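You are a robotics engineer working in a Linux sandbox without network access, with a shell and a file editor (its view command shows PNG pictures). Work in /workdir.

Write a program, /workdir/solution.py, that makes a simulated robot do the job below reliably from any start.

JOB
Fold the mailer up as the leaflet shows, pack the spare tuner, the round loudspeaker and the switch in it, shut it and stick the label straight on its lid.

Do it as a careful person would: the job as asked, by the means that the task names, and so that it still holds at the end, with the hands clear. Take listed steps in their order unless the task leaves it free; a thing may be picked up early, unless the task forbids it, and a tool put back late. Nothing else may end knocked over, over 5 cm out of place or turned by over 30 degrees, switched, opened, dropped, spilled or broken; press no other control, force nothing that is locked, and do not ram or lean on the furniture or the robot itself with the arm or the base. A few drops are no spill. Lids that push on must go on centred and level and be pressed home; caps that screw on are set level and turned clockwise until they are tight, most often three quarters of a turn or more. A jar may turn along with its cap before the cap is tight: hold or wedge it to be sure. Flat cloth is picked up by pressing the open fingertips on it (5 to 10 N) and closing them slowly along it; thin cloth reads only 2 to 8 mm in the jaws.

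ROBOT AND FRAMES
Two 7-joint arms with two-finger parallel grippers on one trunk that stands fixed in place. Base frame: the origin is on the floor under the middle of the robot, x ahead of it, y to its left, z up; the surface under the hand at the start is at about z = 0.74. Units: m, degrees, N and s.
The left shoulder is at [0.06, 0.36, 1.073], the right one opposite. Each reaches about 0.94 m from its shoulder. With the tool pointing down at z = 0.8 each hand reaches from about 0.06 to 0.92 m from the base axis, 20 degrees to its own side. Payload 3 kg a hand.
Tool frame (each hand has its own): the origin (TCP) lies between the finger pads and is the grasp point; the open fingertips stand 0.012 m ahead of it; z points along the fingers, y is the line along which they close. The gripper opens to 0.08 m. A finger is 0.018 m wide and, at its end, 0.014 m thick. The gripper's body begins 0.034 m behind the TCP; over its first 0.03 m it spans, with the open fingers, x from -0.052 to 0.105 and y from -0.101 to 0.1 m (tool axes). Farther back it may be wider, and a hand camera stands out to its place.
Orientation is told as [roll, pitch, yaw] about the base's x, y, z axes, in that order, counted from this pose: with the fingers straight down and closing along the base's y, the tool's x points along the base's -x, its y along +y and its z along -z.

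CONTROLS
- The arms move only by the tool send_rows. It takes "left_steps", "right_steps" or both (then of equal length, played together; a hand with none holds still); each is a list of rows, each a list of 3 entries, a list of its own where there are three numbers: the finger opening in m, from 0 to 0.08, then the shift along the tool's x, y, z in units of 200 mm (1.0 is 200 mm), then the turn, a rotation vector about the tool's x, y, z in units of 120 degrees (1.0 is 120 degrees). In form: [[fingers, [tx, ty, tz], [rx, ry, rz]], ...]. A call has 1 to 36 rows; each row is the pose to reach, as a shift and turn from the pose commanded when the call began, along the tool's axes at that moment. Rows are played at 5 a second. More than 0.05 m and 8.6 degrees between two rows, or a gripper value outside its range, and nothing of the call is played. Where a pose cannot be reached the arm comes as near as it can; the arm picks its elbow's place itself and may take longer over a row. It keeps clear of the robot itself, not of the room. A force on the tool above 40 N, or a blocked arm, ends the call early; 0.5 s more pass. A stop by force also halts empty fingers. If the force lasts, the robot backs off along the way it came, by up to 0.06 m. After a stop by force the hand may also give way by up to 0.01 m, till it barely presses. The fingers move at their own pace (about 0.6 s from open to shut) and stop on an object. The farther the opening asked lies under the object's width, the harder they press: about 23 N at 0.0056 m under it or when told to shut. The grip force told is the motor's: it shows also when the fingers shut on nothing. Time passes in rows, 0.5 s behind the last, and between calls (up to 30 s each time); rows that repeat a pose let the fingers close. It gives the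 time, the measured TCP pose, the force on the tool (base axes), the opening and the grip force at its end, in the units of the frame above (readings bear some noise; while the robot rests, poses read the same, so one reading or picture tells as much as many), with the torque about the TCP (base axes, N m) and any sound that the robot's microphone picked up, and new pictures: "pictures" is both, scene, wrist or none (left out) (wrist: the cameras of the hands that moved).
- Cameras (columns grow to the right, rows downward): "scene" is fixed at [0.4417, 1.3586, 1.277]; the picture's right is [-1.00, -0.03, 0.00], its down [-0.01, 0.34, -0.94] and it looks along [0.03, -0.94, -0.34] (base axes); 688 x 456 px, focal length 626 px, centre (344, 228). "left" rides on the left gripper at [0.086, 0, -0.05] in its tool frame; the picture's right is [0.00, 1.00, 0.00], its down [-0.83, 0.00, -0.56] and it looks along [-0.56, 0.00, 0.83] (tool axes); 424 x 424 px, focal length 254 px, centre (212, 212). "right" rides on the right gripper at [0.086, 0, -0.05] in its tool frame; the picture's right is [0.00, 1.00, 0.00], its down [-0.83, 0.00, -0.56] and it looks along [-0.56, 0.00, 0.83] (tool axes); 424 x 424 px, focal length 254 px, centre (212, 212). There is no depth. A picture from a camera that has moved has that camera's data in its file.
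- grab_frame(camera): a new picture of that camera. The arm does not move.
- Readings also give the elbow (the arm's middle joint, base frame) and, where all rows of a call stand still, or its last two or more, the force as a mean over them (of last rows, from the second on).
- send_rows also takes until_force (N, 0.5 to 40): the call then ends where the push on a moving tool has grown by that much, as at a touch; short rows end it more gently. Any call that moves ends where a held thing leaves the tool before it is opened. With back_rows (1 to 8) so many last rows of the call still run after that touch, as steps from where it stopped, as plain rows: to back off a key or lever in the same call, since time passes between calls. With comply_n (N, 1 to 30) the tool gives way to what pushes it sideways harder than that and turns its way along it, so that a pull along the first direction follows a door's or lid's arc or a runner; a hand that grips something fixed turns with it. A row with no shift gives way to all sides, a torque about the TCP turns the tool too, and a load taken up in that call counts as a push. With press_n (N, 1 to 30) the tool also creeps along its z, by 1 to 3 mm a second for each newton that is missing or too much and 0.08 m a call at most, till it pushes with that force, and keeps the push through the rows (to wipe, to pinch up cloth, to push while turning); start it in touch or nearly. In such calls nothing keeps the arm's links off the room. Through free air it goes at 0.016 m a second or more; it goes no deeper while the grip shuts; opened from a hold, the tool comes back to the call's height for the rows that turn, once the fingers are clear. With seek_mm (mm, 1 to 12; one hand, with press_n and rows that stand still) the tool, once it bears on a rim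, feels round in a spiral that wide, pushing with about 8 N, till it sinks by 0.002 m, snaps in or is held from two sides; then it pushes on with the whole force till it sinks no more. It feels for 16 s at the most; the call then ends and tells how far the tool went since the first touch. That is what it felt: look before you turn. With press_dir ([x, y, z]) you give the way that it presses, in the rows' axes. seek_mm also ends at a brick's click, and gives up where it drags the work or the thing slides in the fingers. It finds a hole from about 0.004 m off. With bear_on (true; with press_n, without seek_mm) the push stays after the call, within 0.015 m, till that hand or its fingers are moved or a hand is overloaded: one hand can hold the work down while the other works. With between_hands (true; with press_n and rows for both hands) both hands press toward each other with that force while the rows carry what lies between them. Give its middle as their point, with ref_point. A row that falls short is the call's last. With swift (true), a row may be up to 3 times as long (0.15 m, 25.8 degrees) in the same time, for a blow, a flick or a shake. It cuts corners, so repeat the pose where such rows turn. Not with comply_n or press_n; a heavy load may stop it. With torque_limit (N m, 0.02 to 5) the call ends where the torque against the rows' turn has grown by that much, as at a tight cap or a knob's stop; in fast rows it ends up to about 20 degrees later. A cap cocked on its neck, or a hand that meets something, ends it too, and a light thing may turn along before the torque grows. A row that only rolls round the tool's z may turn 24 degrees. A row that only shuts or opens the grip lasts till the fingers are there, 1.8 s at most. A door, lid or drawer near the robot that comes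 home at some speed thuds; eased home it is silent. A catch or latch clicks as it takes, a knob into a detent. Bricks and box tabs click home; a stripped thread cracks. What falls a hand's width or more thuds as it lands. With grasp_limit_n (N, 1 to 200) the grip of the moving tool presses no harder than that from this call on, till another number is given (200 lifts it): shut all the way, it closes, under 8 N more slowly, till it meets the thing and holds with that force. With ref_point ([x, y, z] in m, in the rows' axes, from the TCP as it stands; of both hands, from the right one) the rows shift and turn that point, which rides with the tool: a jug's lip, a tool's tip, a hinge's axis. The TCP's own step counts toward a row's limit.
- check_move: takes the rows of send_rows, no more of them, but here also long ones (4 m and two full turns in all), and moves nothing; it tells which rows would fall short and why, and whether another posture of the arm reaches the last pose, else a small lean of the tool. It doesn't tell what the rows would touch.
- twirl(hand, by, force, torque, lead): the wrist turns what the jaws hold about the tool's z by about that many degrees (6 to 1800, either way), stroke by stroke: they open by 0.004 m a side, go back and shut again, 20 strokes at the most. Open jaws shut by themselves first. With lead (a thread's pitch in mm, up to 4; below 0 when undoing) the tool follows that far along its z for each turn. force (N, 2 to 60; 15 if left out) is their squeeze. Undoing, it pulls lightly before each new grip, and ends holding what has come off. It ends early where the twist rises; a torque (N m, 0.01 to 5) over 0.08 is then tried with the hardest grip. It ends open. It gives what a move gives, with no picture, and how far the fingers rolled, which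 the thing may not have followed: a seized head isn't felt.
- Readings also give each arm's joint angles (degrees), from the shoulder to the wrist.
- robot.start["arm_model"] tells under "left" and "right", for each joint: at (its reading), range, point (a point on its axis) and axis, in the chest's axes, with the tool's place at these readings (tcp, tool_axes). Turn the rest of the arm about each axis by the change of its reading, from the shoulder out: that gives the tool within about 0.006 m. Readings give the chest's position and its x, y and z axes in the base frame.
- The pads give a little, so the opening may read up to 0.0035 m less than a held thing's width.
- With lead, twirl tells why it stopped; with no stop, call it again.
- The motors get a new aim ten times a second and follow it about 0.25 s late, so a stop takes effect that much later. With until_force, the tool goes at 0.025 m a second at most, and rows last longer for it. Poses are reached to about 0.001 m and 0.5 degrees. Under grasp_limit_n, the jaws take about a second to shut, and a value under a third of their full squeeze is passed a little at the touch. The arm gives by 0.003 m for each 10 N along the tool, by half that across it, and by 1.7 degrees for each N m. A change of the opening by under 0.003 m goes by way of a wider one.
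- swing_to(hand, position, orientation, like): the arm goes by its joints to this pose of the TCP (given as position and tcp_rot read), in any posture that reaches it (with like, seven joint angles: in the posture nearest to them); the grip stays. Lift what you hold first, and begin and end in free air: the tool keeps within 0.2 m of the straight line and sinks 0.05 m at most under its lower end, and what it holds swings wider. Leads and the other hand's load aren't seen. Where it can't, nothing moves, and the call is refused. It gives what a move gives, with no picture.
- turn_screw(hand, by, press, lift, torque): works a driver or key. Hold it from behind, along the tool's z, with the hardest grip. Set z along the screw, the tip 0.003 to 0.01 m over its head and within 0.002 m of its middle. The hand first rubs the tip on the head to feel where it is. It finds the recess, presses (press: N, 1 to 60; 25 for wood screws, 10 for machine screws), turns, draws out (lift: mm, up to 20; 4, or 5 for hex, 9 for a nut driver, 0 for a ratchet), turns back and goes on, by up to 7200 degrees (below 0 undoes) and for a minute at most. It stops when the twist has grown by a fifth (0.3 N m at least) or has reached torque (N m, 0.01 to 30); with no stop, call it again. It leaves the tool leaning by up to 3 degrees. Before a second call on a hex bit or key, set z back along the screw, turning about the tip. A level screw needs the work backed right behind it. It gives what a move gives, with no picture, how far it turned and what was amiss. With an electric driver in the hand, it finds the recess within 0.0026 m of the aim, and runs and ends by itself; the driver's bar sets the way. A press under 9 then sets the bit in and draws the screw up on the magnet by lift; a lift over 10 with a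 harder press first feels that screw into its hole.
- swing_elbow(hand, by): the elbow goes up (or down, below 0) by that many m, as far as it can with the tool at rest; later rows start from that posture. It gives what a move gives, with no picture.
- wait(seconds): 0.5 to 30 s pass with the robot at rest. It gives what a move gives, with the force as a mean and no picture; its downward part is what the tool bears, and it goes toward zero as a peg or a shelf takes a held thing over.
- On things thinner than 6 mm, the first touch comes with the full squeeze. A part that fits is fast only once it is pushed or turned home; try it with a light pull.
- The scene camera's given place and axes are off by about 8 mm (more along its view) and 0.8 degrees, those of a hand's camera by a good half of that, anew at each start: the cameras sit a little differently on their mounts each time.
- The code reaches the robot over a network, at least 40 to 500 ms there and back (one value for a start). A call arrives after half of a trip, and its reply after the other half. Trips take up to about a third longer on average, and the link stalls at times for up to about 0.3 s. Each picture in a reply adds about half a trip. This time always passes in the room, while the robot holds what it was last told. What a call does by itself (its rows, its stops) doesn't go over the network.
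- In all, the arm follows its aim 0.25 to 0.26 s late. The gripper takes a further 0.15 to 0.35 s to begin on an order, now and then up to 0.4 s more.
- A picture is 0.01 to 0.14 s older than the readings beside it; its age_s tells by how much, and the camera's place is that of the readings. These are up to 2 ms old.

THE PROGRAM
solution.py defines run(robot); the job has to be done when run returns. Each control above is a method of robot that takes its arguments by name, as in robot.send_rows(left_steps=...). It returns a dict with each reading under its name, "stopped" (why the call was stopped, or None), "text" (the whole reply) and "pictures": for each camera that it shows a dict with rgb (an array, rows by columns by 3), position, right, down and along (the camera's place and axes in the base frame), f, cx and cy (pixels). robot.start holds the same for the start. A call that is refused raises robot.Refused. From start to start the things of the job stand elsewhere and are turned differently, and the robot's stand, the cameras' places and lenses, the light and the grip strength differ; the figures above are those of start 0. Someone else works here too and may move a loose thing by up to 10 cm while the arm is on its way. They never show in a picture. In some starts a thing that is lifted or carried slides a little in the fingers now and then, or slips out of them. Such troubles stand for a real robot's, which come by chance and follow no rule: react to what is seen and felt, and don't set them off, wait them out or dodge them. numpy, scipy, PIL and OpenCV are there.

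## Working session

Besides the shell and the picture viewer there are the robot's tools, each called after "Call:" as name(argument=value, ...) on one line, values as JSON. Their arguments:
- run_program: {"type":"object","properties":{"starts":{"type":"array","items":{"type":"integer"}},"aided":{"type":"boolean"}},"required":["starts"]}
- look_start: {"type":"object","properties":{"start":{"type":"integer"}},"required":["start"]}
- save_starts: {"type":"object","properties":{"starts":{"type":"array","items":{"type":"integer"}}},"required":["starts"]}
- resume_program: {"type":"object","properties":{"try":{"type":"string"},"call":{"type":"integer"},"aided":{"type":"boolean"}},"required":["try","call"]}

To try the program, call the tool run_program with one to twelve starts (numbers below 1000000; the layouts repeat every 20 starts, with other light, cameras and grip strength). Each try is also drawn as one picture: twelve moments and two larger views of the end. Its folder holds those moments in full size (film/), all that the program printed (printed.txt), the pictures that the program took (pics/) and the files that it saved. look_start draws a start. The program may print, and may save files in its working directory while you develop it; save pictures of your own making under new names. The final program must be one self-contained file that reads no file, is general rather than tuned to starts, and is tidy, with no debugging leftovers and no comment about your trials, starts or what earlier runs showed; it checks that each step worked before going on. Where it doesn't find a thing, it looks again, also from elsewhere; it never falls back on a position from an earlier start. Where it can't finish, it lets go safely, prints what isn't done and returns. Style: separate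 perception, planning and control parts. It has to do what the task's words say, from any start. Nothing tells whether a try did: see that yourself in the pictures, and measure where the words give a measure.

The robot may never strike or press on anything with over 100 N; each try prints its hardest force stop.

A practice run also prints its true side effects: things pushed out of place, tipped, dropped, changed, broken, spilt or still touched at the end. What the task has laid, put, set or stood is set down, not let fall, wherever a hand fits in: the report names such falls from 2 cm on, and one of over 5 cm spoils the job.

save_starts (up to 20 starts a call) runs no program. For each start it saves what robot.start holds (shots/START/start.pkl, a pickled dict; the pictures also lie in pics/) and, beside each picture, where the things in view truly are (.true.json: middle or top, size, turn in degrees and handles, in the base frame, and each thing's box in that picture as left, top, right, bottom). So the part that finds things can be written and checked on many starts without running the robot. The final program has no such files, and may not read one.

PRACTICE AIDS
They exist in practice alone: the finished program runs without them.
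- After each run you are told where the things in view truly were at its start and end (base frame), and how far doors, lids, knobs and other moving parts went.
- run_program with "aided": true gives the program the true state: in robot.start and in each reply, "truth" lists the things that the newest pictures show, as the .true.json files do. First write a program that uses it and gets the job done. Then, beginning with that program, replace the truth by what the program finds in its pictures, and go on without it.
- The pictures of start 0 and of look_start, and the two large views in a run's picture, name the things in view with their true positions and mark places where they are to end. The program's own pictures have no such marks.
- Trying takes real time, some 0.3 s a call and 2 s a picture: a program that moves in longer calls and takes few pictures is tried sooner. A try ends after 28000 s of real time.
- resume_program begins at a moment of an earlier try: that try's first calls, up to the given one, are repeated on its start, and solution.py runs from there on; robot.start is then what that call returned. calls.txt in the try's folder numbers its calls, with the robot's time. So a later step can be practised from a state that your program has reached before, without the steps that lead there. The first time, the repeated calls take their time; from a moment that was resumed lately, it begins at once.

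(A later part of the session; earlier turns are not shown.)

```bash
cd /workdir && cat src/plan.py
```

```text
TIP, FINGER_X = 12.3, 8.6
HIGH = 285.0
STAND_X = 215.0
BACK_CHAIN = TUCK_Y + TUCK - BASE_Y
HAND_BODY = np.array([(x, y, -34) for x in (-18, 18) for y in (-101, -50, 50, 101)]
                     + [(x, y, -34) for x in (-52, 70, 105) for y in (-17, 17)]
                     + [(0, -103, -100), (0, 103, -100), (105, 0, -70)]
                     + [(46 * cos(a), 46 * sin(a), z) for a in range(0, 360, 90) for z in (-140, -215)])


def hand_points(poses):
    """The corners of the fingers, the gripper's body and the camera at these poses."""
    points = []
    for pose in poses:
        fingers = [(x, side * (pose[6] / 2 + thickness), z)
                   for x in (-FINGER_X, FINGER_X) for side in (-1, 1) for thickness, z in ((14, TIP), (26, -30))]
        points.append(pose[:3] + np.r_[HAND_BODY, fingers] @ tool_axes(pose[3:6]).T)
    return np.concatenate(points)


def card_points(angles):
    """Points along the rims of the mailer's panels, in its own frame."""
    return Thing(MAILER, Frame((0, 0, 0), 0), angles).rims()[::4, 0]


class Room:
    """What stands round the mailer: blocks on the table, the leaflet, the wall on the right, the table's near edge."""

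    def __init__(self, wall_y):
        self.blocks, self.leaflet, self.wall_y, self.edge_x = {}, None, wall_y, STAND_X

    def add(self, name, frame, half_x, half_y, height):
        self.blocks[name] = Frame((*frame.origin[:2], TABLE), frame.yaw), vec(half_x, half_y, height)

    def clearance(self, points):
        """How far each point is from the nearest obstacle; below zero inside of one."""
        distance = points[..., 1] - self.wall_y
        for frame, size in self.blocks.values():
            beyond = np.abs(frame.to_local(points)) - size
            distance = np.minimum(distance, np.linalg.norm(np.maximum(beyond, 0), axis=-1) + np.minimum(beyond.max(-1), 0))
        if self.leaflet is not None:
            x, y, z = np.moveaxis(self.leaflet.to_local(points), -1, 0)
            face = np.maximum(z * cos(LEAFLET_SLOPE) - y * sin(LEAFLET_SLOPE), z - 268)
            distance = np.minimum(distance, np.maximum(face, np.maximum(np.abs(x) - 215, y - 280)))
        return distance

    def crowding(self, points, origins, yaw):
        """For each origin of the mailer, a cost that rises as its points near an obstacle or its base the table's edge."""
        placed = origins[:, None] + points @ yaw_matrix(yaw).T
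        gap = np.minimum(self.clearance(placed), np.maximum(placed[..., 0] - STAND_X + 20, placed[..., 2] - TABLE)).min(1)
        margin = origins[:, 0] - BASE_X * abs(cos(yaw)) - BASE_Y * abs(sin(yaw)) - self.edge_x
        return 20 * np.logaddexp(0, -gap / 5) + 10 * np.logaddexp(0, -margin / 5)

    def drag_path(self, points, start, goal):
        """Frames that take the mailer with these points from start to goal, clear of what stands round it."""
        shift, swing = goal.origin - start.origin, wrap(goal.yaw - start.yaw)
        count = int(max(np.linalg.norm(shift) / 30, abs(swing) / 10)) + 1
        shares = np.r_[0, 0, np.linspace(0, 1, count + 1), 1, 1]
        offsets = np.stack(np.meshgrid(span(-150, 150, 15), span(-150, 150, 15), 0), -1).reshape(-1, 3)
        detours = ((offsets[:, None] - offsets) ** 2).sum(2) / 50 ** 2
        direct = np.linalg.norm(offsets, axis=1).argmin()
        costs, choices = np.where(np.arange(len(offsets)) == direct, 0, np.inf), []
        for share in shares[1:]:
            choices.append((costs + detours).argmin(1))
            costs = (costs + detours).min(1) + self.crowding(points, start.origin + share * shift + offsets,
                                                             start.yaw + share * swing)
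        frames, chosen = [], direct
        for share, choice in zip(shares[:0:-1], choices[::-1]):
            frames.append(Frame(start.origin + share * shift + offsets[chosen], start.yaw + share * swing))
            chosen = choice[chosen]
        return frames[::-1]


# Balls that fill an arm: along the forearm, across the wrist, and in the hand (their centres in the tool's frame).
HAND_BALLS = np.array([(0, 0, -207), (0, 0, -150), (0, -82, -88), (0, 0, -70), (0, 82, -88), (87, 0, -58)])
BALLS = vec(65, 60, 55, 50, 50, 55, 55, 55, 58, 48, 28, 40, 28, 24)


def gap_between(arms, others):
    """For each outline of one arm, its gap to the outlines of the other; hand against hand is left to the paths."""
    gaps = np.linalg.norm(arms[:, None, :, None] - others[:, None], axis=4) - BALLS - BALLS[:, None]
    gaps[..., -5:, -5:] = np.inf
    return gaps.min((1, 2, 3))


def wrist_middle(hand, point):
    """The azimuth in the middle of what the wrist can turn to, with the tool at this point."""
    return bearing(np.asarray(point[:2]) - SHOULDER[hand]) + (225.0 if hand == 'right' else 135.0)


class ArmModel:
    """An arm's kinematics in the base frame, from the model that the robot tells at the start."""

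    def __init__(self, start, hand):
        model, chest = start['arm_model'][hand], np.array(start['chest axes']).T
        origin = np.array(start['chest position'])
        self.hand = hand
        self.at, self.limits = np.array(model['at']), np.array(model['range'])
        self.points = 1000 * (np.array(model['point']) @ chest.T + origin)
        self.axes = np.array(model['axis']) @ chest.T
        self.tcp = 1000 * (chest @ model['tcp'] + origin)
        self.tool = chest @ np.array(model['tool_axes']).T

    def forward(self, joints):
        """For rows of joint angles: the joints' points with the TCP behind them, their axes, the tool's axes."""
        count = len(joints)
        rotation, shift, points, axes = np.tile(np.eye(3), (count, 1, 1)), np.zeros((count, 3)), [], []
        for k, (point, axis) in enumerate(zip(self.points, self.axes)):
            own = Rotation.from_rotvec(np.outer(np.radians(joints[:, k] - self.at[k]), axis)).as_matrix()
            points.append(rotation @ point + shift)
            axes.append(rotation @ axis)
            rotation = rotation @ own
            shift = points[-1] - rotation @ point
        return np.stack(points + [rotation @ self.tcp + shift], 1), np.stack(axes, 1), rotation @ self.tool

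    def outline(self, joints):
        """For rows of joint angles: the centres of the BALLS."""
        points, axes, tool = self.forward(np.atleast_2d(joints))
        wrist, tcp = points[:, 4], points[:, 7]
        return np.concatenate([np.linspace(points[:, 3], wrist, 6, axis=1),
                               wrist[:, None] + axes[:, 5, None] * vec(-80, 80)[:, None],
                               tcp[:, None] + HAND_BALLS @ tool.transpose(0, 2, 1)], 1)

    def approach(self, joints, pose, rounds):
        """Move by the least joint motion towards a pose, as the robot does; also gives points, Jacobians, misfits."""
        for _ in range(rounds):
            points, axes, tool = self.forward(joints)
            jacobian = np.concatenate([np.cross(axes, points[:, 7:] - points[:, :7]) / 1000, axes], 2)
            error = np.c_[(pose[:3] - points[:, 7]) / 1000,
                          Rotation.from_matrix(tool_axes(pose[3:6]) @ tool.transpose(0, 2, 1)).as_rotvec()]
            square = jacobian.transpose(0, 2, 1) @ jacobian + 1e-4 * np.eye(6)
            step = np.degrees(jacobian @ np.linalg.solve(square, error[..., None]))[..., 0]
            joints = joints + step / np.maximum(1, np.abs(step).max(1, keepdims=True) / 30)
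        return joints, points, jacobian, np.linalg.norm(error, axis=1)

    def strain(self, joints, points, jacobian, misfit, other, room):
        """How near each posture is to joint limits, singular poses, the other arm and the room."""
        margin = np.minimum(joints - self.limits[:, 0], self.limits[:, 1] - joints).min(1)
        weakest = np.linalg.svd(jacobian, compute_uv=False)[:, -1]
        balls = self.outline(joints)
        apart = np.full(len(joints), np.inf) if other is None else gap_between(balls, other)
        folded = (np.linalg.norm(balls - self.points[0], axis=2) - BALLS)[:, 5:].min(1)
        return np.c_[np.exp(np.minimum(9, (9 - margin) / 5)), np.exp((0.05 - weakest) / 0.025),
                     np.exp((15 - apart) / 15), np.exp((room.wall_y + 130 - points[:, 2:7, 1].min(1)) / 20),
                     np.exp((20 - (room.clearance(balls) - BALLS)[:, :10].min(1)) / 10),
                     np.exp((1130 - points[:, 3, 2]) / 40), np.exp((170 + SIDE[self.hand] * points[:, 3, 1]) / 40),
                     np.exp((172 - folded) / 12), np.abs(joints[:, 2]) / 400, 200 * misfit]

    def halfway(self, first, last):
        """A pose, with its joint angles, on the way between two postures, up and away from the trunk."""
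        joints = (first + last)[None] / 2
        ends = self.forward(np.array([first, last]))[0][:, 7]
        point = np.r_[max(ends[:, 0].mean(), 480), ends[:, 1].mean(), ends[:, 2].max() + 20]
        pose = np.r_[point, posture_of(self.forward(joints)[2][0]), 0]
        return pose, self.approach(joints, pose, 12)[0][0]

    def postures(self, poses, other, room):
        """The arm's ways of following the poses, the easiest first: the strain, and the joint angles along the way."""
        random = np.random.default_rng(0)
        heading = SIDE[self.hand] * bearing(poses[0][:2] - self.points[0, :2])
        swivel = random.uniform(-50, 90, 90)
        seeds = np.c_[heading - swivel, random.uniform(-10, 45, 90), swivel, np.full(90, 130),
                      random.uniform(-140, 140, 90), random.uniform(-15, 80, 90), random.uniform(-200, 110, 90)]
        track, worst = [wrap(self.approach(seeds, poses[0], 25)[0], self.limits.mean(1))], 0
        for pose in dense(poses):
            state = self.approach(track[-1], pose, 3)
            track.append(state[0])
            worst = np.maximum(worst, self.strain(*state, other, room))
        track, ways = np.stack(track[1:], 1), []
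        for k in worst.sum(1).argsort():
            if len(ways) < 4 and all(np.abs(track[k, 0] - joints[0]).max() > 25 for _, joints in ways):
                ways.append((worst[k].sum(), track[k]))
        self.worst = worst[worst.sum(1).argmin()]
        return ways


def stage_strain(room, models, stage):
    """The least strain with which the hands, one after the other, take up their work: {hand: poses}."""
    (first, poses), *rest = stage.items()
    options = []
    for strain, joints in models[first].postures(from_above(poses), None, room):
        if options and strain > min(options) - 1:
            break
        beside = models[first].outline(joints[-1])
        more = sum(models[hand].postures(from_above(poses), beside, room)[0][0] for hand, poses in rest)
        options.append(strain + more)
    return min(options)


def dense(poses, step=35.0, angle=12.0):
    """The path with poses put in between, each azimuth reached the short way round."""
    out = [np.array(poses[0], float)]
    for pose in poses[1:]:
        pose = np.r_[pose[:3], wrap(pose[3], out[-1][3]), pose[4:]]
        change = pose - out[-1]
        count = int(np.ceil(max(np.linalg.norm(change[:3]) / step, np.linalg.norm(change[3:6]) / angle, 1e-6)))
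        out.extend(np.linspace(out[-1], pose, count + 1)[1:])
    return np.array(out)


def raised(pose, height):
    return np.r_[pose[:2], max(pose[2], height), pose[3:]]


def from_above(poses):
    return np.array([raised(poses[0], TABLE + HIGH), *poses])


def on_side(side, poses):
    """Poses that were planned for the mailer's right, for the given side."""
    poses = np.array(poses, float)
    if side == 'left':
        poses[..., [0, 5]] *= -1
        poses[..., 3] = 180 - poses[..., 3]
    return poses


def best_place(room, models, start, angles, work, avoid):
    """Where there is room for the mailer, and for each stage of the hands' work: {hand: poses}."""
    def nearness(place):
        return np.exp(-(((places - place) / (50, 60, 1, 15)) ** 2).sum(1))

    points = np.concatenate([card_points(angles), *[hand_points(poses) for stage in work for poses in stage.values()]])
    points = points[np.unique(np.round(points / 6), axis=0, return_index=True)[1]]
    origins = np.stack(np.meshgrid(span(330, 570, 15), span(-240, 210, 15), TABLE), -1).reshape(-1, 3)
    liking = (((origins[:, :2] - (490, 0)) / (150, 250)) ** 2).sum(1) + np.linalg.norm(origins - start.origin, axis=1) / 500
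    yaws = span(-130, -50, 10)
    places = np.concatenate([np.c_[origins, np.full(len(origins), yaw)] for yaw in yaws])
    costs = np.concatenate([room.crowding(points, origins, yaw) + liking + ((yaw + 90) / 30) ** 2 for yaw in yaws])
    costs += sum(10 * nearness(np.r_[frame.origin, frame.yaw]) for frame in avoid)
    shunned, options = np.zeros(len(costs)), []
    for _ in range(12):
        k = (costs + shunned).argmin()
        frame = Frame(places[k, :3], places[k, 3])
        strains = [stage_strain(room, models, {hand: frame.place(poses) for hand, poses in stage.items()}) for stage in work]
        options.append((costs[k] + sum(strains), frame))
        log('     place', places[k], 'cost %.1f' % costs[k], 'crowd %.1f' % room.crowding(points, places[k:k + 1, :3], places[k, 3])[0], np.array(strains))
        shunned += sum(strains) * nearness(places[k])
        if (costs + shunned).min() > min(cost for cost, _ in options) - 0.6 * sum(map(len, work)):
            break
    return min(options, key=lambda option: option[0])[1]


def press_pose(x, y, posture, grip, z=CARD):
    """The fingertips stand over this place, their lowest corner at this height."""
    droop = np.abs(tool_axes(posture)[2, :2]) @ (FINGER_X - 1, grip / 2 + 13)
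    return make_pose((x, y, z + droop), posture, grip, (0, 0, TIP))


def arc_point(crease, outward, angle, radius, under):
    """A point of a panel that stands at this angle, `under` below the middle of the card."""
    reach = radius * cos(angle) + under * sin(angle)
    return vec(crease[0] + outward[0] * reach, crease[1] + outward[1] * reach,
               CARD / 2 + radius * sin(angle) - under * cos(angle))


def push_pose(crease, outward, length, angle, posture, grip, gap=0.0, depth=9.0):
    """The fingers' narrow side pushes a panel from behind: at its rim while it is low, then on its face."""
    axes = tool_axes(posture)
    face = -np.sign(axes[:2, 0] @ outward)
    slope = bearing((-axes[:2, 2] @ outward, -axes[2, 2]))
    if angle <= slope:
        point, at = arc_point(crease, outward, angle, length, CARD / 2), (face * (FINGER_X + gap), 0, TIP - depth)
    else:
        point, at = arc_point(crease, outward, angle, length - depth, CARD / 2 + gap), (face * FINGER_X, 0, TIP)
    return make_pose(point, posture, grip, at)


def prise_pose(angle, radius, x, azimuth):
    """The edges of the fingertips bear on the front wall's rim, the wall being at this angle."""
    point = arc_point((x, -BASE_Y), (0, -1), angle, radius, CARD / 2)
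    return make_pose(point, (azimuth, 0, 0), 0, (FINGER_X * sin(azimuth), 0, TIP))


def front_wall_holds(x, azimuth):
    """Where one hand holds the blank down while the other prises the front wall, and while it pushes it over."""
    aside = -x / 4 if azimuth > 0 else x / 2
    return press_pose(aside, 26, (90, 15, 0), 80), press_pose(aside, 130, (90, 8, 0), 80)


def front_wall_grips(room, models, box):
    """The ways to raise the front wall, the easiest first: the hand, its place along the wall and its azimuth."""
    options = []
    for k, (x, azimuth) in enumerate(((28, -90), (-28, -90), (55, -90), (-55, -90), (40, 90), (-40, 90))):
        near, hold = front_wall_holds(x, azimuth)
        prising = [prise_pose(0, 60, x, azimuth), prise_pose(45, 50, x, azimuth)]
        pushing = [prising[0], push_pose((x, -BASE_Y), vec(0, -1), 54.5, 140, (azimuth, 0, 0), 0)]
        cost = room.crowding(hand_points(prising), box.origin[None], box.yaw)[0] + 0.5 * (k // 2)
        for hand in HANDS:
            strains = [stage_strain(room, models, {OTHER[hand]: box.place([held]), hand: box.place(path)})
                       for held, path in ((near, prising), (hold, pushing))]
            options.append((cost + sum(strains), hand, x, azimuth))
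    log('   lifter', [(round(float(c), 1), *r) for c, *r in sorted(options)[:3]])
    return [option[1:] for option in sorted(options)]


def ear_pose(wall, angle, gap=0.0):
    """One finger of the open hand stands behind the right ear of a wall, the ear being at this angle."""
    way = -1 if wall == 'front' else 1
    along, push = vec(cos(angle), -way * sin(angle)), vec(-sin(angle), -way * cos(angle))
    if wall == 'front':
        hinge, posture, height = vec(EAR_X, -BASE_Y), (-90, 0, 0), 26
    else:
        hinge = vec(EAR_X, BASE_Y + np.interp(angle, (0, 40, 90, 160), (6, 0, 0, 8)))
        posture = [np.interp(angle, (0, 20, 80, 160), values)
                   for values in ((-32, -45, -90, -85), (24, 22, 18, 24), (0, 0, 0, 6))]
        height = np.interp(angle, (0, 90), (26, 30))
    radius = np.interp(angle, (0, 45, 90, 135), (39, 35, 34, 37))
    middle = hinge + radius * along - (gap + CARD / 2 + np.abs(push) @ (8.0, 8.6)) * push
    return make_pose((*middle, height), posture, 80, (0, 47, 6))


def rolled(pose, angle):
    """A pose whose camera side faces right, rolled with the box about the right crease."""
    crease = vec(BASE_X, 0, CARD / 2)
    return np.r_[crease + turn((0, 1, 0), angle) @ (pose[:3] - crease), pose[3], pose[4] + angle, pose[5:]]


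def flap_pose(angle, gap=0.0):
    """The shut fingers stand behind the rim of the right flap, the flap being at this angle."""
    rim = arc_point((BASE_X, 0), (1, 0), angle, 114, CARD / 2)
    return make_pose(rim, (-90, 0, 0), 0, (0, 14 + gap, TIP - 11))


def roll_pose(angle, grip, pitch=0.0):
    """The inner finger has pushed the right inner wall over by this angle; the outer one stands outside."""
    crease = vec(BASE_X - TOP * sin(angle / 2), 0, CARD / 2 + WALL + TOP * cos(angle / 2))
    along, outside = vec(-sin(angle), 0, cos(angle)), vec(cos(angle), 0, sin(angle))
    point = crease + 42 * along + outside * CARD / 2
    return make_pose(point, (-90, pitch, 0), grip, (0, grip / 2 + np.interp(angle, (80, 100), (13, 1)), TIP))


def pinch_pose(z):
    return make_pose((BASE_X - 3.5, -2, z), (-90, 4, 12), 0)


def front_hold(hand, x, lean):
    """The open jaws stand astride the front wall, towards the hand's own side."""
    return on_side(hand, make_pose((x, -BASE_Y, 42), (0, lean, 0), 44))


def side_hold(hand):
    return on_side(hand, make_pose((BASE_X - 3.5, -28, 42), (-90, 22, 0), 34))


def back_wall_pose(angle, gap=0.0):
    """The shut fingers stand behind the tuck flap's rim, the back wall being at this angle."""
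    rim = arc_point((-50, BASE_Y), (0, 1), angle, BACK_CHAIN, CARD / 2 + gap)
    return make_pose(rim, (180, 15, 0), 0, (0, -14, TIP - 14))


# Per part: its width in the jaws, how high over its bottom the fingertips stand, the hand's posture in the mailer,
# and the grips: the camera's side as seen from the part, the jaws' place along the part, the part's place in the mailer.
PARTS = {
    'loudspeaker': dict(width=33, over=10, posture=(-90, 12, 0), grips=[(a, 0, (5, 8)) for a in (180, 135, 225, 90)]),
    'tuner': dict(width=40, over=5, posture=(-90, 0, -14), grips=[(0, 15, (-46.5, -2)), (180, -15, (-46.5, -2))]),
    'switch': dict(width=23, over=6, posture=(-90, 0, 14), grips=[(180, 0, (52.5, -17)), (0, 0, (52.5, -6))]),
}


def carry_path(name, grip, part, box):
    """In the mailer's frame: from the jaws round the part, low over the table and over the wall, to the mailer's floor."""
    width, over, posture, grips = PARTS[name].values()
    facing, along, (x, y) = grips[grip]
    point = part.to_base((along, 0, over))
    azimuth = wrap(part.yaw + facing, wrist_middle('left', point))
    pick = make_pose(point, (azimuth, posture[1], 0), min(80, width + 34), (0, 0, TIP))
    away = np.r_[point[:2] - SHOULDER['left'], 0]
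    distance = np.linalg.norm(away)
    pick = swung(pick, point, np.cross((0, 0, 1), away) / distance, np.clip((305 - distance) / 5, 0, 8))
    pick[3] = wrap(pick[3], azimuth)
    pick = box.local(pick)
    if posture[2]:
        inward = np.sign(x) * width / 2
        place = make_pose((x - inward, y - along * cos(facing), CARD + 0.5), posture, pick[6], (0, inward, TIP + over))
    else:
        place = raised(make_pose((x, y, CARD + over), posture, pick[6], (0, 0, TIP)), 28.5)
    place[3] = wrap(place[3] + box.yaw, wrist_middle('left', box.origin)) - box.yaw
    beside = np.r_[-215, -40, 62, place[3:]]
    return np.array([pick, *np.linspace(raised(pick, 62), beside, 4), raised(beside, 108), raised(place, 108), place])


def lid_point(lid, along, outside=0.0, x=0.0, tuck=None):
    """A point of the lid, which leans forward by `lid`; with the tuck flap's angle, a point of that flap."""
    point, angle = vec(x, BASE_Y, CARD / 2 + WALL), lid
    if tuck is not None:
        point, angle = lid_point(lid, TUCK_Y - LID_Y, x=x), lid + tuck
    return point + along * vec(0, -sin(angle), cos(angle)) + outside * vec(0, cos(angle), sin(angle))


def wing_pose(angle, gap=0.0):
    """A corner of one fingertip stands behind the right wing, the wing being at this angle."""
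    hinge = lid_point(np.interp(angle, (0, 20, 60, 100, 160), (0, 5, 4, 0, -6)), 58, x=WING_X)
    along, outside = vec(cos(angle), -sin(angle), 0), vec(sin(angle), cos(angle), 0)
    radius = np.interp(angle, (0, 45), (31, 36))
    posture = [np.interp(angle, (0, 30, 160), values) for values in ((-5, -15, -85), (32, 31, 26), (0, 1, 8))]
    return make_pose(hinge + radius * along + (gap + CARD / 2) * outside, posture, 80, (-FINGER_X, 54, TIP))


def fork_pose(angle, grip):
    """The jaws stand loosely round the right end of the tuck flap, and lean forward by this angle."""
    crease = lid_point(0, 0, x=50, tuck=0)
    return swung(make_pose(crease + (0, 0, 10), (0, 12, 0), grip, (0, 0, TIP)), crease, (1, 0, 0), angle)


# The angles of the lid and of the tuck flap on the way down: pushed by the flap alone, then with a hand on each.
TUCK_ALONE = [(0, 34), (1, 45), (3, 60), (5, 70), (8, 80), (14, 85), (20, 88), (28, 90), (36, 92)]
TUCK_GUIDED = [(36, 92), (44, 102), (50, 114), (56, 116), (62, 115), (68, 112)]


def tuck_pose(lid, tuck, gap=0.0):
    """The fingertips bear on the tuck flap: first with their ends on its rim, then with their edges on its face."""
    angle = lid + tuck
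    pitch = np.interp(angle, (105, 165), (15, 30))
    radius = np.interp(angle, (105, 106, 165), (TUCK, TUCK - FINGER_X, 31))
    at = (-FINGER_X if angle > 105.5 else 0, 0, TIP + gap)
    return make_pose(lid_point(lid, radius, CARD / 2, 28, tuck), (-90, pitch, 0), 40, at)


def lid_pose(lid, gap=0.0):
    """The fingertips bear on the middle of the lid from behind."""
    posture = (90, np.interp(lid, (60, 90), (20, 0)), 0)
    return make_pose(lid_point(lid, 52, CARD / 2 + gap, -28), posture, 40, (-FINGER_X, 0, TIP))


LABEL_PLACE = Frame((15, 0, LID_TOP), 0)


def label_pose(slope, swing, grip, bend):
    """In the label's frame: the lower pad, sloping and swung to the left, meets the near edge, bent up by `bend`."""
    edge = vec(0, -11 - 22 * cos(bend), 22 * sin(bend))
    pose = make_pose(edge, (0, 0, 90 - slope), grip, (0, grip / 2, 0))
    axes = tool_axes(pose[3:6])
    pose = swung(pose, pose[:3] + (TIP - 7) * axes[:, 2], axes[:, 1], abs(swing))
    return on_side('right' if swing >= 0 else 'left', pose)


def label_approach(slope, swing):
    """In the label's frame: the lower pad passes under the jutting edge and bends it up."""
    under = label_pose(slope, swing, 16, 0)
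    return np.array([shifted(under, y=-22, z=20), shifted(under, y=-22, z=-3), shifted(under, z=-3),
                     *[shifted(label_pose(slope, swing, 16, bend), y=2 - bend / 15) for bend in (0, 10, 18)]])


def label_work(hand, slope, swing):
    """In the mailer's frame: where one hand lays the label on the lid, and where the other presses it on."""
    return {hand: [LABEL_PLACE.place(shifted(label_pose(slope, swing, 16, 20), y=-2, grip=0))],
            OTHER[hand]: [LABEL_PLACE.place(press_pose(0, 24, (90, 28, 0), 14, 1))]}


def label_grips(room, models, label, box):
    """The ways to hold the label, the easiest first: the hand, its slope and its swing."""
    options = []
    for hand in HANDS:
        for slope, swing in ((34, 0), (44, 0), (54, 0), (37, 30), (37, -30), (46, 30), (46, -30), (46, 50), (46, -50)):
            paths = [(hand, label.place(label_approach(slope, swing)[1::4]))]
            paths += [(worker, box.place(shifted(poses, z=8))) for worker, poses in label_work(hand, slope, swing).items()]
            cost = slope / 20 + abs(swing) / 50 + (hand == 'left')
            for worker, poses in paths:
                cost += models[worker].postures(from_above(poses), None, room)[0][0]
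                cost += np.exp((TABLE + 3 - hand_points(poses)[:, 2].min()) / 3)
            options.append((cost, hand, slope, swing))
    log('   label grips', [(round(float(c), 1), *r) for c, *r in sorted(options)[:3]])
    return [option[1:] for option in sorted(options)[:6]]


def view_pose(target, distance, posture):
    """The hand's camera looks at the target with the part of its picture that the fingers leave free."""
    return make_pose(target, posture, 80, vec(86, 0, -50) + distance * vec(-sin(22), 0, cos(22)))
```

```bash
cd /workdir && cat src/percep.py; cat dev/dbg.py
```

```text
class View:
    """A hand camera's picture. `mount` is how the camera sits off its told place, and how its blur shifts edges."""

    def __init__(self, picture, mount):
        self.mount = mount
        self.position = 1000 * np.array(picture['position'])
        self.axes = np.array([picture['right'], picture['down'], picture['along']])
        self.lens = np.array([[picture['f'], 0, picture['cx'] - 0.5], [0, picture['f'], picture['cy'] - 0.5], [0, 0, 1]])
        self.rgb = np.float32(picture['rgb'])
        rows, columns = np.indices(self.rgb.shape[:2])
        self.blind = (rows > 280) & (np.abs(columns - picture['cx']) > 90)
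        self.blind[[0, -1]] = self.blind[:, [0, -1]] = True

    def camera(self, mount=None):
        """The projection matrix and the camera's true place."""
        mount = self.mount if mount is None else mount
        return self.lens @ turn(mount[3:6], 1) @ self.axes, self.position + mount[:3] @ self.axes

    def project(self, points, mount=None):
        matrix, position = self.camera(mount)
        scaled = (points - position) @ matrix.T
        return scaled[..., :2] / np.maximum(scaled[..., 2:], 20)

    def ground(self, pixels, height):
        """The points at this height that these pixels show."""
        matrix, position = self.camera()
        rays = np.insert(np.asarray(pixels, float), 2, 1, -1) @ np.linalg.inv(matrix).T
        return position + rays * ((height - position[2]) / rays[..., 2])[..., None]

    def channel(self, blend, blur):
        """A blend of the log colours; not a number where the fingers are."""
        return np.where(self.blind, np.nan, np.log(cv2.GaussianBlur(self.rgb, (0, 0), blur) + 6) @ np.float32(blend))


def sample(image, pixels):
    pixels = np.float32(pixels)
    return cv2.remap(image, pixels[..., 0], pixels[..., 1], cv2.INTER_LINEAR, borderMode=cv2.BORDER_REPLICATE)


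def silhouette(view, thing):
    """The rim points on the thing's outline in this view: their indices, their pixels and the outward normals."""
    pixels = view.project(thing.rims())
    corner = np.clip(pixels.min((0, 1)), -400, 400) - 8
    mask = np.zeros(np.int32(np.clip(pixels.max((0, 1)) - corner + 9, 9, 1200))[::-1], np.uint8)
    for faces in thing.faces():
        lower, upper = np.int32(8 * (view.project(faces) - corner))
        for polygon in (lower, upper, *np.stack([lower, upper, np.roll(upper, 1, 0), np.roll(lower, 1, 0)], 1)):
            cv2.fillPoly(mask, [polygon], 255, shift=3)
    along = pixels[:, 2] - pixels[:, 1]
    normals = along[:, ::-1] * (1, -1) / (np.linalg.norm(along, axis=1, keepdims=True) + 1e-9)
    index, normals = np.tile(np.arange(len(pixels)), 2), np.r_[normals, -normals]
    face = np.int32(((pixels[index, 1] - pixels[index, 0]) * normals).sum(1) > 0)
    probes = pixels[index, face, None] - corner + normals[:, None] * vec(-2, 2.5, 5)[:, None]
    inside, *outside = sample(mask, probes).T > 127
    keep = inside & ~np.any(outside, 0)
    return (index[keep], face[keep]), pixels[index, face][keep], normals[keep]


def search(views, thing, xs, ys, yaws, reach):
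    """The place on this grid at which the thing's outline shows the most contrast, probed `reach` mm to either side."""
    origins = np.stack(np.meshgrid(xs, ys, thing.frame.origin[2]), -1).reshape(-1, 3)
    scores = np.zeros((len(yaws), len(origins)))
    for view in views:
        index, pixels, normals = silhouette(view, thing)
        points = thing.rims()[index]
        outward = view.ground(pixels + normals, points[:, 2]) - points
        outward *= reach / np.linalg.norm(outward, axis=1, keepdims=True)
        probes = thing.frame.to_local([points - outward, points + outward])[:, ::len(points) // 100 + 1]
        image, (matrix, position) = view.channel(thing.shape.blend, 0.7 + reach / 10), view.camera()
        shifts = np.float32(matrix @ (origins - position).T)
        for k, yaw in enumerate(yaws):
            u, v, w = np.float32(matrix @ yaw_matrix(yaw) @ probes.reshape(-1, 3).T)[..., None] + shifts[:, None]
            w = np.maximum(w, 20)
            inside, outside = np.split(cv2.remap(image, u / w, v / w, cv2.INTER_NEAREST, borderMode=cv2.BORDER_REPLICATE), 2)
            scores[k] += np.nan_to_num(np.clip(inside - outside, -0.4, 0.4)).mean(0)
    k, best = np.unravel_index(scores.argmax(), scores.shape)
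    return Thing(thing.shape, Frame(origins[best], yaws[k]), thing.angles)


def narrow(views, thing, shift, swing, step):
    """Search round the thing's place, so far and by so many degrees to either side."""
    (x, y, _), yaw = thing.frame.origin, thing.frame.yaw
    radius = np.linalg.norm((thing.rims() - thing.frame.origin)[..., :2], axis=2).mean()
    return search(views, thing, span(x - shift, x + shift, step), span(y - shift, y + shift, step),
                  span(yaw - swing, yaw + swing, np.degrees(step / radius)), step)


def edges(view, thing, radius):
    """For the outline's points in sight: their indices, the normals, how far out the edge is, and its contrast."""
    index, pixels, normals = silhouette(view, thing)
    offsets = np.arange(-radius - 3, radius + 3.1, 0.5)
    lines = pixels[:, None] + offsets[:, None] * normals[:, None]
    beside = [lines + side * normals[:, None, ::-1] * (1, -1) for side in (-1.2, 0, 1.2)]
    image = view.channel(thing.shape.blend, 0.7)
    profile = np.mean([sample(image, line) for line in beside], 0)
    colours = np.mean([sample(view.rgb, line) for line in beside], 0)
    contrast = np.nan_to_num(profile[:, 2:-10] - profile[:, 10:-2])
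    rough = (contrast * np.exp(-0.5 * (offsets[6:-6] / (radius + 1)) ** 2)).argmax(1)
    rows, window = np.arange(len(rough))[:, None], rough[:, None] + np.arange(1, 11)
    steep = np.linalg.norm(colours[rows, window + 1] - colours[rows, window], axis=2)
    weight = np.maximum(steep - 0.4 * steep.max(1, keepdims=True), 1e-6) ** 2
    found = (weight * (offsets[window] + 0.25)).sum(1) / weight.sum(1)
    seen = np.isfinite(profile).all(1)
    return ((index[0][seen], index[1][seen]), pixels[seen], normals[seen], found[seen],
            contrast[rows[:, 0], rough][seen])


MOUNT_SPREAD = vec(5, 5, 5, 0.6, 0.6, 0.6, 0.5)


def fit(views, thing, slack=(), calibrate=False, radii=(6, 4, 3, 2, 2)):
    """Move the thing, and bend the creases named in `slack`, till its outline meets the edges in all the views."""
    slack, shape, guess = dict(slack), thing.shape, thing
    mounts = list({id(view.mount): view.mount for view in views}.values()) if calibrate else []
    spread = np.r_[30, 30, 10, list(slack.values()), np.tile(MOUNT_SPREAD, len(mounts))]
    values = np.concatenate([np.zeros(3 + len(slack)), *mounts])

    def unpack(values):
        angles = {name: guess.angles.get(name, 0.0) + change for name, change in zip(slack, values[3:])}
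        trial = dict(zip(map(id, mounts), values[3 + len(slack):].reshape(-1, len(MOUNT_SPREAD))))
        return Thing(shape, guess.frame.moved(values[0], values[1], 0, values[2]), {**guess.angles, **angles}), trial

    def misfits(values, found):
        thing, trial = unpack(values)
        rims, parts = thing.rims(), []
        for view, (index, pixels, normals, offsets, contrast) in zip(views, found):
            mount = trial.get(id(view.mount), view.mount)
            error = ((view.project(rims[index], mount) - pixels) * normals).sum(1) + mount[6] - offsets
            parts.append(error[contrast > 0.15])
        return np.concatenate([*parts, values / spread])

    for radius in radii:
        found = [edges(view, thing, radius) for view in views]
        values = optimize.least_squares(misfits, values, args=(found,), loss='cauchy', f_scale=radius / 4,
                                        x_scale=spread, diff_step=None, max_nfev=5).x
        thing, trial = unpack(values)
        for mount in mounts:
            mount[:] = trial[id(mount)]
    return thing


def agreement(views, thing, panels=None, tolerance=1.5):
    """Of the outline's points in sight (on these panels), the share that has an edge close by."""
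    close = []
    for view in views:
        index, _, _, offsets, contrast = edges(view, thing, 2)
        chosen = np.isin(thing.shape.owner[index[0]], panels or list(thing.shape.panels))
        close.extend(((np.abs(offsets - view.mount[6]) < tolerance) & (contrast > 0.15))[chosen])
    return sum(close) / (len(close) + 5)


def find_blank(views):
    blank = Thing(BLANK, Frame((450, 0, TABLE), -90))
    blank = search(views, blank, span(250, 700, 10), span(-350, 350, 10), np.arange(0, 360, 5), 10)
    return narrow(views, blank, 12, 5, 4)


def find_board(views):
    board = Thing(BOARD, Frame((500, 350, TABLE), 0))
    board = search(views, board, span(250, 850, 8), span(100, 650, 8), np.arange(0, 180, 5), 8)
    return fit(views, narrow(views, board, 9, 5, 3))


def find_label(views):
    """The label on its feeder; it juts out towards the robot."""
    label = Thing(LABEL, Frame((450, -350, TABLE + FEEDER.thickness), -90))
    label = search(views, label, span(230, 700, 5), span(-620, -50, 5), span(-160, -20, 7), 5)
    return fit(views, narrow(views, label, 6, 7, 2), radii=(4, 3, 2, 2))


def find_leaflet(views):
    leaflet = Thing(LEAFLET, Frame((680, 0, TABLE), -90), {'slab': LEAFLET_SLOPE})
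    leaflet = search(views, leaflet, span(520, 900, 8), span(-320, 320, 10), span(-126, -54, 2), 10)
    return fit(views, narrow(views, leaflet, 12, 2, 4))


def confirm(views, thing, least=0.7):
    """The thing, fitted to these views, if they show it about there."""
    thing = fit(views, thing, radii=(5, 3, 2, 2))
    return thing if agreement(views, thing, tolerance=3) > least else None


def best_bend(views, thing, name):
    """The thing with this crease at the angle that gives its outline the most contrast."""
    images, options = [view.channel(thing.shape.blend, 1.0) for view in views], []
    for angle in range(0, 131, 4):
        bent, score = Thing(thing.shape, thing.frame, {**thing.angles, name: angle}), 0.0
        for view, image in zip(views, images):
            _, pixels, normals = silhouette(view, bent)
            inside, outside = sample(image, [pixels - 3 * normals, pixels + 3 * normals])
            score += np.nansum(np.clip(inside - outside, -0.3, 0.3) - 0.1)
        options.append((score - abs(angle - thing.angles.get(name, 0)) / 100, bent))
    return max(options, key=lambda option: option[0])[1]


def ear_angle(views, mailer, name):
    """An ear that is folded in lies inside the outline, but shows its corrugated rim there; otherwise it counts as flat."""
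    _, _, (way, _), outline = PANELS[name]
    rim = [(way * reach, np.sign(outline[0][1]) * 104, CARD / 2) for reach in span(98, 118, 2)]
    images = [cv2.morphologyEx(np.nan_to_num(view.channel(LIGHT, 0.6)), cv2.MORPH_GRADIENT, np.ones((5, 5))) for view in views]
    options = [(0.25, 0)]
    for angle in range(80, 111, 3):
        points = mailer.frame.to_base(MAILER.bent({name: rim}, {**mailer.angles, name: angle})[name])
        options.append((min(sample(image, view.project(points)[None]).mean() for view, image in zip(views, images)), 95))
    return max(options)[1]


def find_mailer(views, mailer, doubtful):
    """The partly folded mailer: near its last place or, failing that, farther off and with other angles."""
    ears = [name for name in doubtful if name.endswith('ear')]
    doubtful = [name for name in doubtful if name not in ears]
    slack = {name: 5.0 for name in PANELS
             if name in doubtful or mailer.angles.get(name) and not name.endswith(('ear', 'top', 'inner wall'))}
    if 'back wall' in slack:
        slack.update({'lid': 3.0, 'tuck flap': 3.0})
    guesses = [({}, (16, 6, 4)), ({}, (130, 40, 8))]
    guesses += [({name: angle}, (130, 40, 8)) for name in doubtful for angle in (0, 25, 50, 80)]
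    options = []
    for angles, extent in guesses:
        found = narrow(views, Thing(MAILER, mailer.frame, {**mailer.angles, **angles}), *extent)
        for name in doubtful:
            found = best_bend(views, found, name)
        found = fit(views, found, slack, radii=(9, 6, 4, 3, 2, 2))
        options.append((agreement(views, found), found))
        if options[-1][0] > 0.7:
            break
    found = max(options, key=lambda option: option[0])[1]
    found.angles.update({name: ear_angle(views, found, name) for name in ears})
    return found


def find_part(views, name, middle, reach, board):
    """A part within reach of a point, on its board or on the table; the switch's x axis points along its lever."""
    part = Thing(PART_SHAPES[name], Frame((*middle[:2], TABLE + BOARD.thickness), 0))
    xs, ys = (span(value - reach, value + reach, 4) for value in middle[:2])
    part = search(views, part, xs, ys, [0] if name == 'loudspeaker' else range(0, 180, 10), 4)
    if (np.abs(board.to_local(part.frame.origin)[:2]) > (75, 120)).any():
        part.frame = part.frame.moved(z=-BOARD.thickness)
    part = confirm(views, narrow(views, part, 6, 10, 2))
    if part and name == 'switch':
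        ends = part.frame.to_base([[(way * x, 0, 11) for x in range(24, 34, 2)] for way in (1, -1)])
        ahead, behind = sum(np.nan_to_num(sample(view.channel(RED, 0.7), view.project(ends))).sum(1) for view in views)
        part.frame = part.frame.moved(yaw=180 * (behind > ahead))
    return part


def table_edge(views, axis, places, along):
    """Of these places on an axis, the one where the table's red-brown begins."""
    points = np.stack(np.meshgrid(places, along, TABLE, indexing='ij'), -1)[:, :, 0][..., [axis, 1 - axis, 2]]
    step = 10 * np.eye(3)[axis]
    gains = []
    for view in views:
        image = view.channel(RED, 1.2)
        gains.append(sample(image, view.project(points + step)) - sample(image, view.project(points - step)))
    gains = np.nan_to_num(np.clip(np.concatenate(gains, 1), -0.3, 0.3)).sum(1)
    return places[gains.argmax()]


import json
np.set_printoptions(precision=1, suppress=True, linewidth=200)
def log(*a):
    with open('log.txt', 'a') as f: print(*a, file=f)
DIG = [0]; TRUTH = {}; CALL = [CALL0]; SEEN = {}
_note = Arms.note
def note(self, r):
    CALL[0] += 1
    extra = [l for l in r['text'].split('\n') if not (l.split(':')[0].replace('left_', '').replace('right_', '') in ('clock', 'position', 'tcp_rot', 'ft_force', 'mean force', 'moment', 'gripper_width', 'gripper_force', 'joint angles', 'elbow', 'chest position', 'chest axes', 'taken', 'stops so far', 'still pressing with', 'head pan, tilt') or 'joints allow' in l)]
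    if extra: log('  #', CALL[0], ' | '.join(extra)[:300])
    for t in r.get('truth') or []: TRUTH[t['name']] = t; SEEN[t['name']] = CALL[0]
    return _note(self, r)
Arms.note = note
_follow = Arms.can_follow
def follow(self, *a): CALL[0] += 1; return _follow(self, *a)
Arms.can_follow = follow
_swing = Arms.swing
def swing(self, *a):
    ok = _swing(self, *a); CALL[0] += REFUSED * (not ok); return ok
Arms.swing = swing; REFUSED = 1
def panel_points(n, a, p): return MAILER.bent({n: np.array(p, float)}, a)[n]
def short(n): return ''.join(x[0] for x in n.split())
def true_angles(): return {n[7:]: t['now'] for n, t in TRUTH.items() if 'now' in t and n.startswith('mailer ')}
def angles():
    return ' '.join(short(n) + ('' if SEEN['mailer ' + n] == CALL[0] else '?') + f"={a:.0f}" for n, a in sorted(true_angles().items()) if abs(a) > 2.5 and SEEN['mailer ' + n] == CALL[0])
def true_box():
    A = [(0, 0)]; B = [TRUTH['mailer']['centre'][:2]]
    piv = {'front wall': (0, -53.5), 'back wall': (0, 53.5), 'left outer wall': (-93.2, 0), 'right outer wall': (93.2, 0)}
    cur = true_angles()
    for sd, sg in SIDE.items():
        piv.update({sd + ' back ear': (sg * 90, 81.8), sd + ' front ear': (sg * 90, -81.8), sd + ' inner wall': (sg * 155.1, 0), sd + ' wall top': (sg * 148.2, 0), sd + ' lid wing': (sg * 82, 158.7)})
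    piv.update({'lid': (0, 108.5), 'tuck flap': (0, 212)})
    for n, p in piv.items():
        if SEEN.get('mailer ' + n) == SEEN['mailer']:
            q = n; ok = True
            while PANELS[q][0] != 'base':
                q = PANELS[q][0]; ok &= SEEN.get('mailer ' + q) == SEEN['mailer']
            if ok: A.append(panel_points(n, cur, (*p, 1.5))[:2]); B.append(TRUTH['mailer ' + n]['pivot'][:2])
    A = np.array(A); B = np.array(B) * 1000; a = A - A.mean(0); b = B - B.mean(0)
    yaw = np.degrees(np.arctan2((a[:, 0] * b[:, 1] - a[:, 1] * b[:, 0]).sum(), (a * b).sum())) if len(A) > 3 else TRUTH['mailer']['yaw']
    o = B.mean(0) - yaw_matrix(yaw)[:2, :2] @ A.mean(0)
    return Frame((*o, 740), yaw)
def offset(job):
    t = true_box(); d = job.box.to_local(t.origin)
    return f"d({d[0]:.1f},{d[1]:.1f},{wrap(t.yaw - job.box.yaw):.1f})"
def report(self, tag, hand=None, picture=None):
    if picture and TRUTH:
        for p in picture.split(): self.arms.look(p)
    s = f'[{CALL[0]}] {tag}'
    for h in (hand or '').split():
        s += f' {h[0]}:{self.box.local(self.arms.pose(h))[:3]} F{self.force(h)} g{self.arms.opening(h):.1f}'
    if 'mailer' in TRUTH: s += f" | {offset(self)} z{TRUTH['mailer']['centre'][2] * 1000 - 741.5:.0f} " + angles()
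    log(re.sub(r'\[ +', '[', re.sub(' +', ' ', s)))
Worker.report = report
def dump(job):
    f = lambda t: t and [t.origin.tolist(), t.yaw]
    return dict(call=CALL[0], aim={h: job.arms.aim[h].tolist() for h in HANDS}, box=f(job.box), truth=TRUTH, angles=job.angles, mounts={h: m.tolist() for h, m in job.mounts.items()},
                board=f(job.board), label=f(job.label), leaflet=f(job.room.leaflet), edge=job.room.edge_x, wall=job.room.wall_y, extra={k: v for k, v in vars(job).items() if k in ('glare',)})
def mark(job, name):
    with open('marks.txt', 'a') as f: print(json.dumps(dict(dump(job), name=name), default=float), file=f)
    log('==', name, 'call', CALL[0], 'clock', job.arms.reading['clock'])
def located(self, views, mailer):
    s = f'[{CALL[0]}] LOCATED {agreement(views, mailer):.2f} '; E = mailer.angles
    with open('looks.txt', 'a') as f: print(json.dumps(dict(dump(self), true=[true_box().origin.tolist(), true_box().yaw] if TRUTH else None, before=BEFORE, places=[v.position.tolist() for v in views]), default=float), file=f)
    if 'mailer' in TRUTH:
        T = true_angles(); t = true_box(); d = mailer.frame.to_local(t.origin)
        s += f"d({d[0]:.1f},{d[1]:.1f},{wrap(t.yaw - mailer.frame.yaw):.1f}) " + ' '.join(f"{short(n)}={T[n]:.0f}/{E.get(n, 0):.0f}" for n in T if n in BEFORE['doubtful'] or abs(T[n] - E.get(n, 0)) > 15)
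        if np.linalg.norm(d) > 3 or abs(wrap(t.yaw - mailer.frame.yaw)) > 2: s += ' BAD BOX'
    else: s += ' '.join(f'{short(n)}={E.get(n, 0):.0f}' for n in BEFORE['doubtful'])
    log(s)
Job.located = located; BEFORE = {}; _locate = Job.locate
def locate(self, hand, doubtful=()):
    BEFORE.update(box=[self.box.origin.tolist(), self.box.yaw], angles=dict(self.angles), doubtful=list(doubtful)); return _locate(self, hand, doubtful)
Job.locate = locate
def begin(robot):
    job = Job(robot)
    if STATE:
        TRUTH.update(STATE['truth']); SEEN.update({n: -1 for n in TRUTH})
        job.arms.aim = {h: np.array(v) for h, v in STATE['aim'].items()}; job.box = Frame(*STATE['box']); job.angles = STATE['angles']
        for h in HANDS: job.mounts[h][:] = STATE['mounts'][h]
        vars(job).update(STATE.get('extra', {}))
        job.room.wall_y = STATE['wall']; job.furnish(Frame(*STATE['board']), Frame(*STATE['label']), Frame(*STATE['leaflet']), STATE['edge'])
    for t in robot.start.get('truth') or []: TRUTH[t['name']] = t; SEEN[t['name']] = CALL[0]
    return job
def planned(self, hand, joints, strain):
    if strain > 2: log('   posture', hand, joints.round(), 'strain %.1f' % strain, self.models[hand].worst)
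Worker.planned = planned
def true_part(name):
    t = [v for k, v in TRUTH.items() if k.endswith(name)][0]
    return Frame((t['centre'][0] * 1000, t['centre'][1] * 1000, t['foot_top_z'][0] * 1000), t['yaw'] + (90 if name == 'tuner' else 0))
def part_seen(self, name, part):
    if TRUTH: t = true_part(name); log('   seen', name, t.to_local(part.frame.origin), round(wrap(part.frame.yaw - t.yaw), 1))
def part_left(self, name):
    if TRUTH: t = true_part(name); log('   lies', name, self.box.to_local(t.origin), round(wrap(t.yaw - self.box.yaw)))
def label_report(self, tag, hand, F=None):
    F = F or self.label; A = self.arms
    s = f'[{CALL[0]}] {A.reading["clock"]} {tag} {F.local(A.pose(hand))[:3]} F{F.axes.T @ A.force(hand)} g{A.opening(hand):.1f}'
    if TRUTH:
        A.look(hand); t = TRUTH['label']; s += f" label {F.to_local(vec(*t['centre']) * 1000)} {wrap(t['yaw'] - F.yaw):.0f} tilt {t.get('tilt')} {t['foot_top_z']}"
    log(s)
Job.part_seen = part_seen; Job.part_left = part_left; Job.label_report = label_report
```

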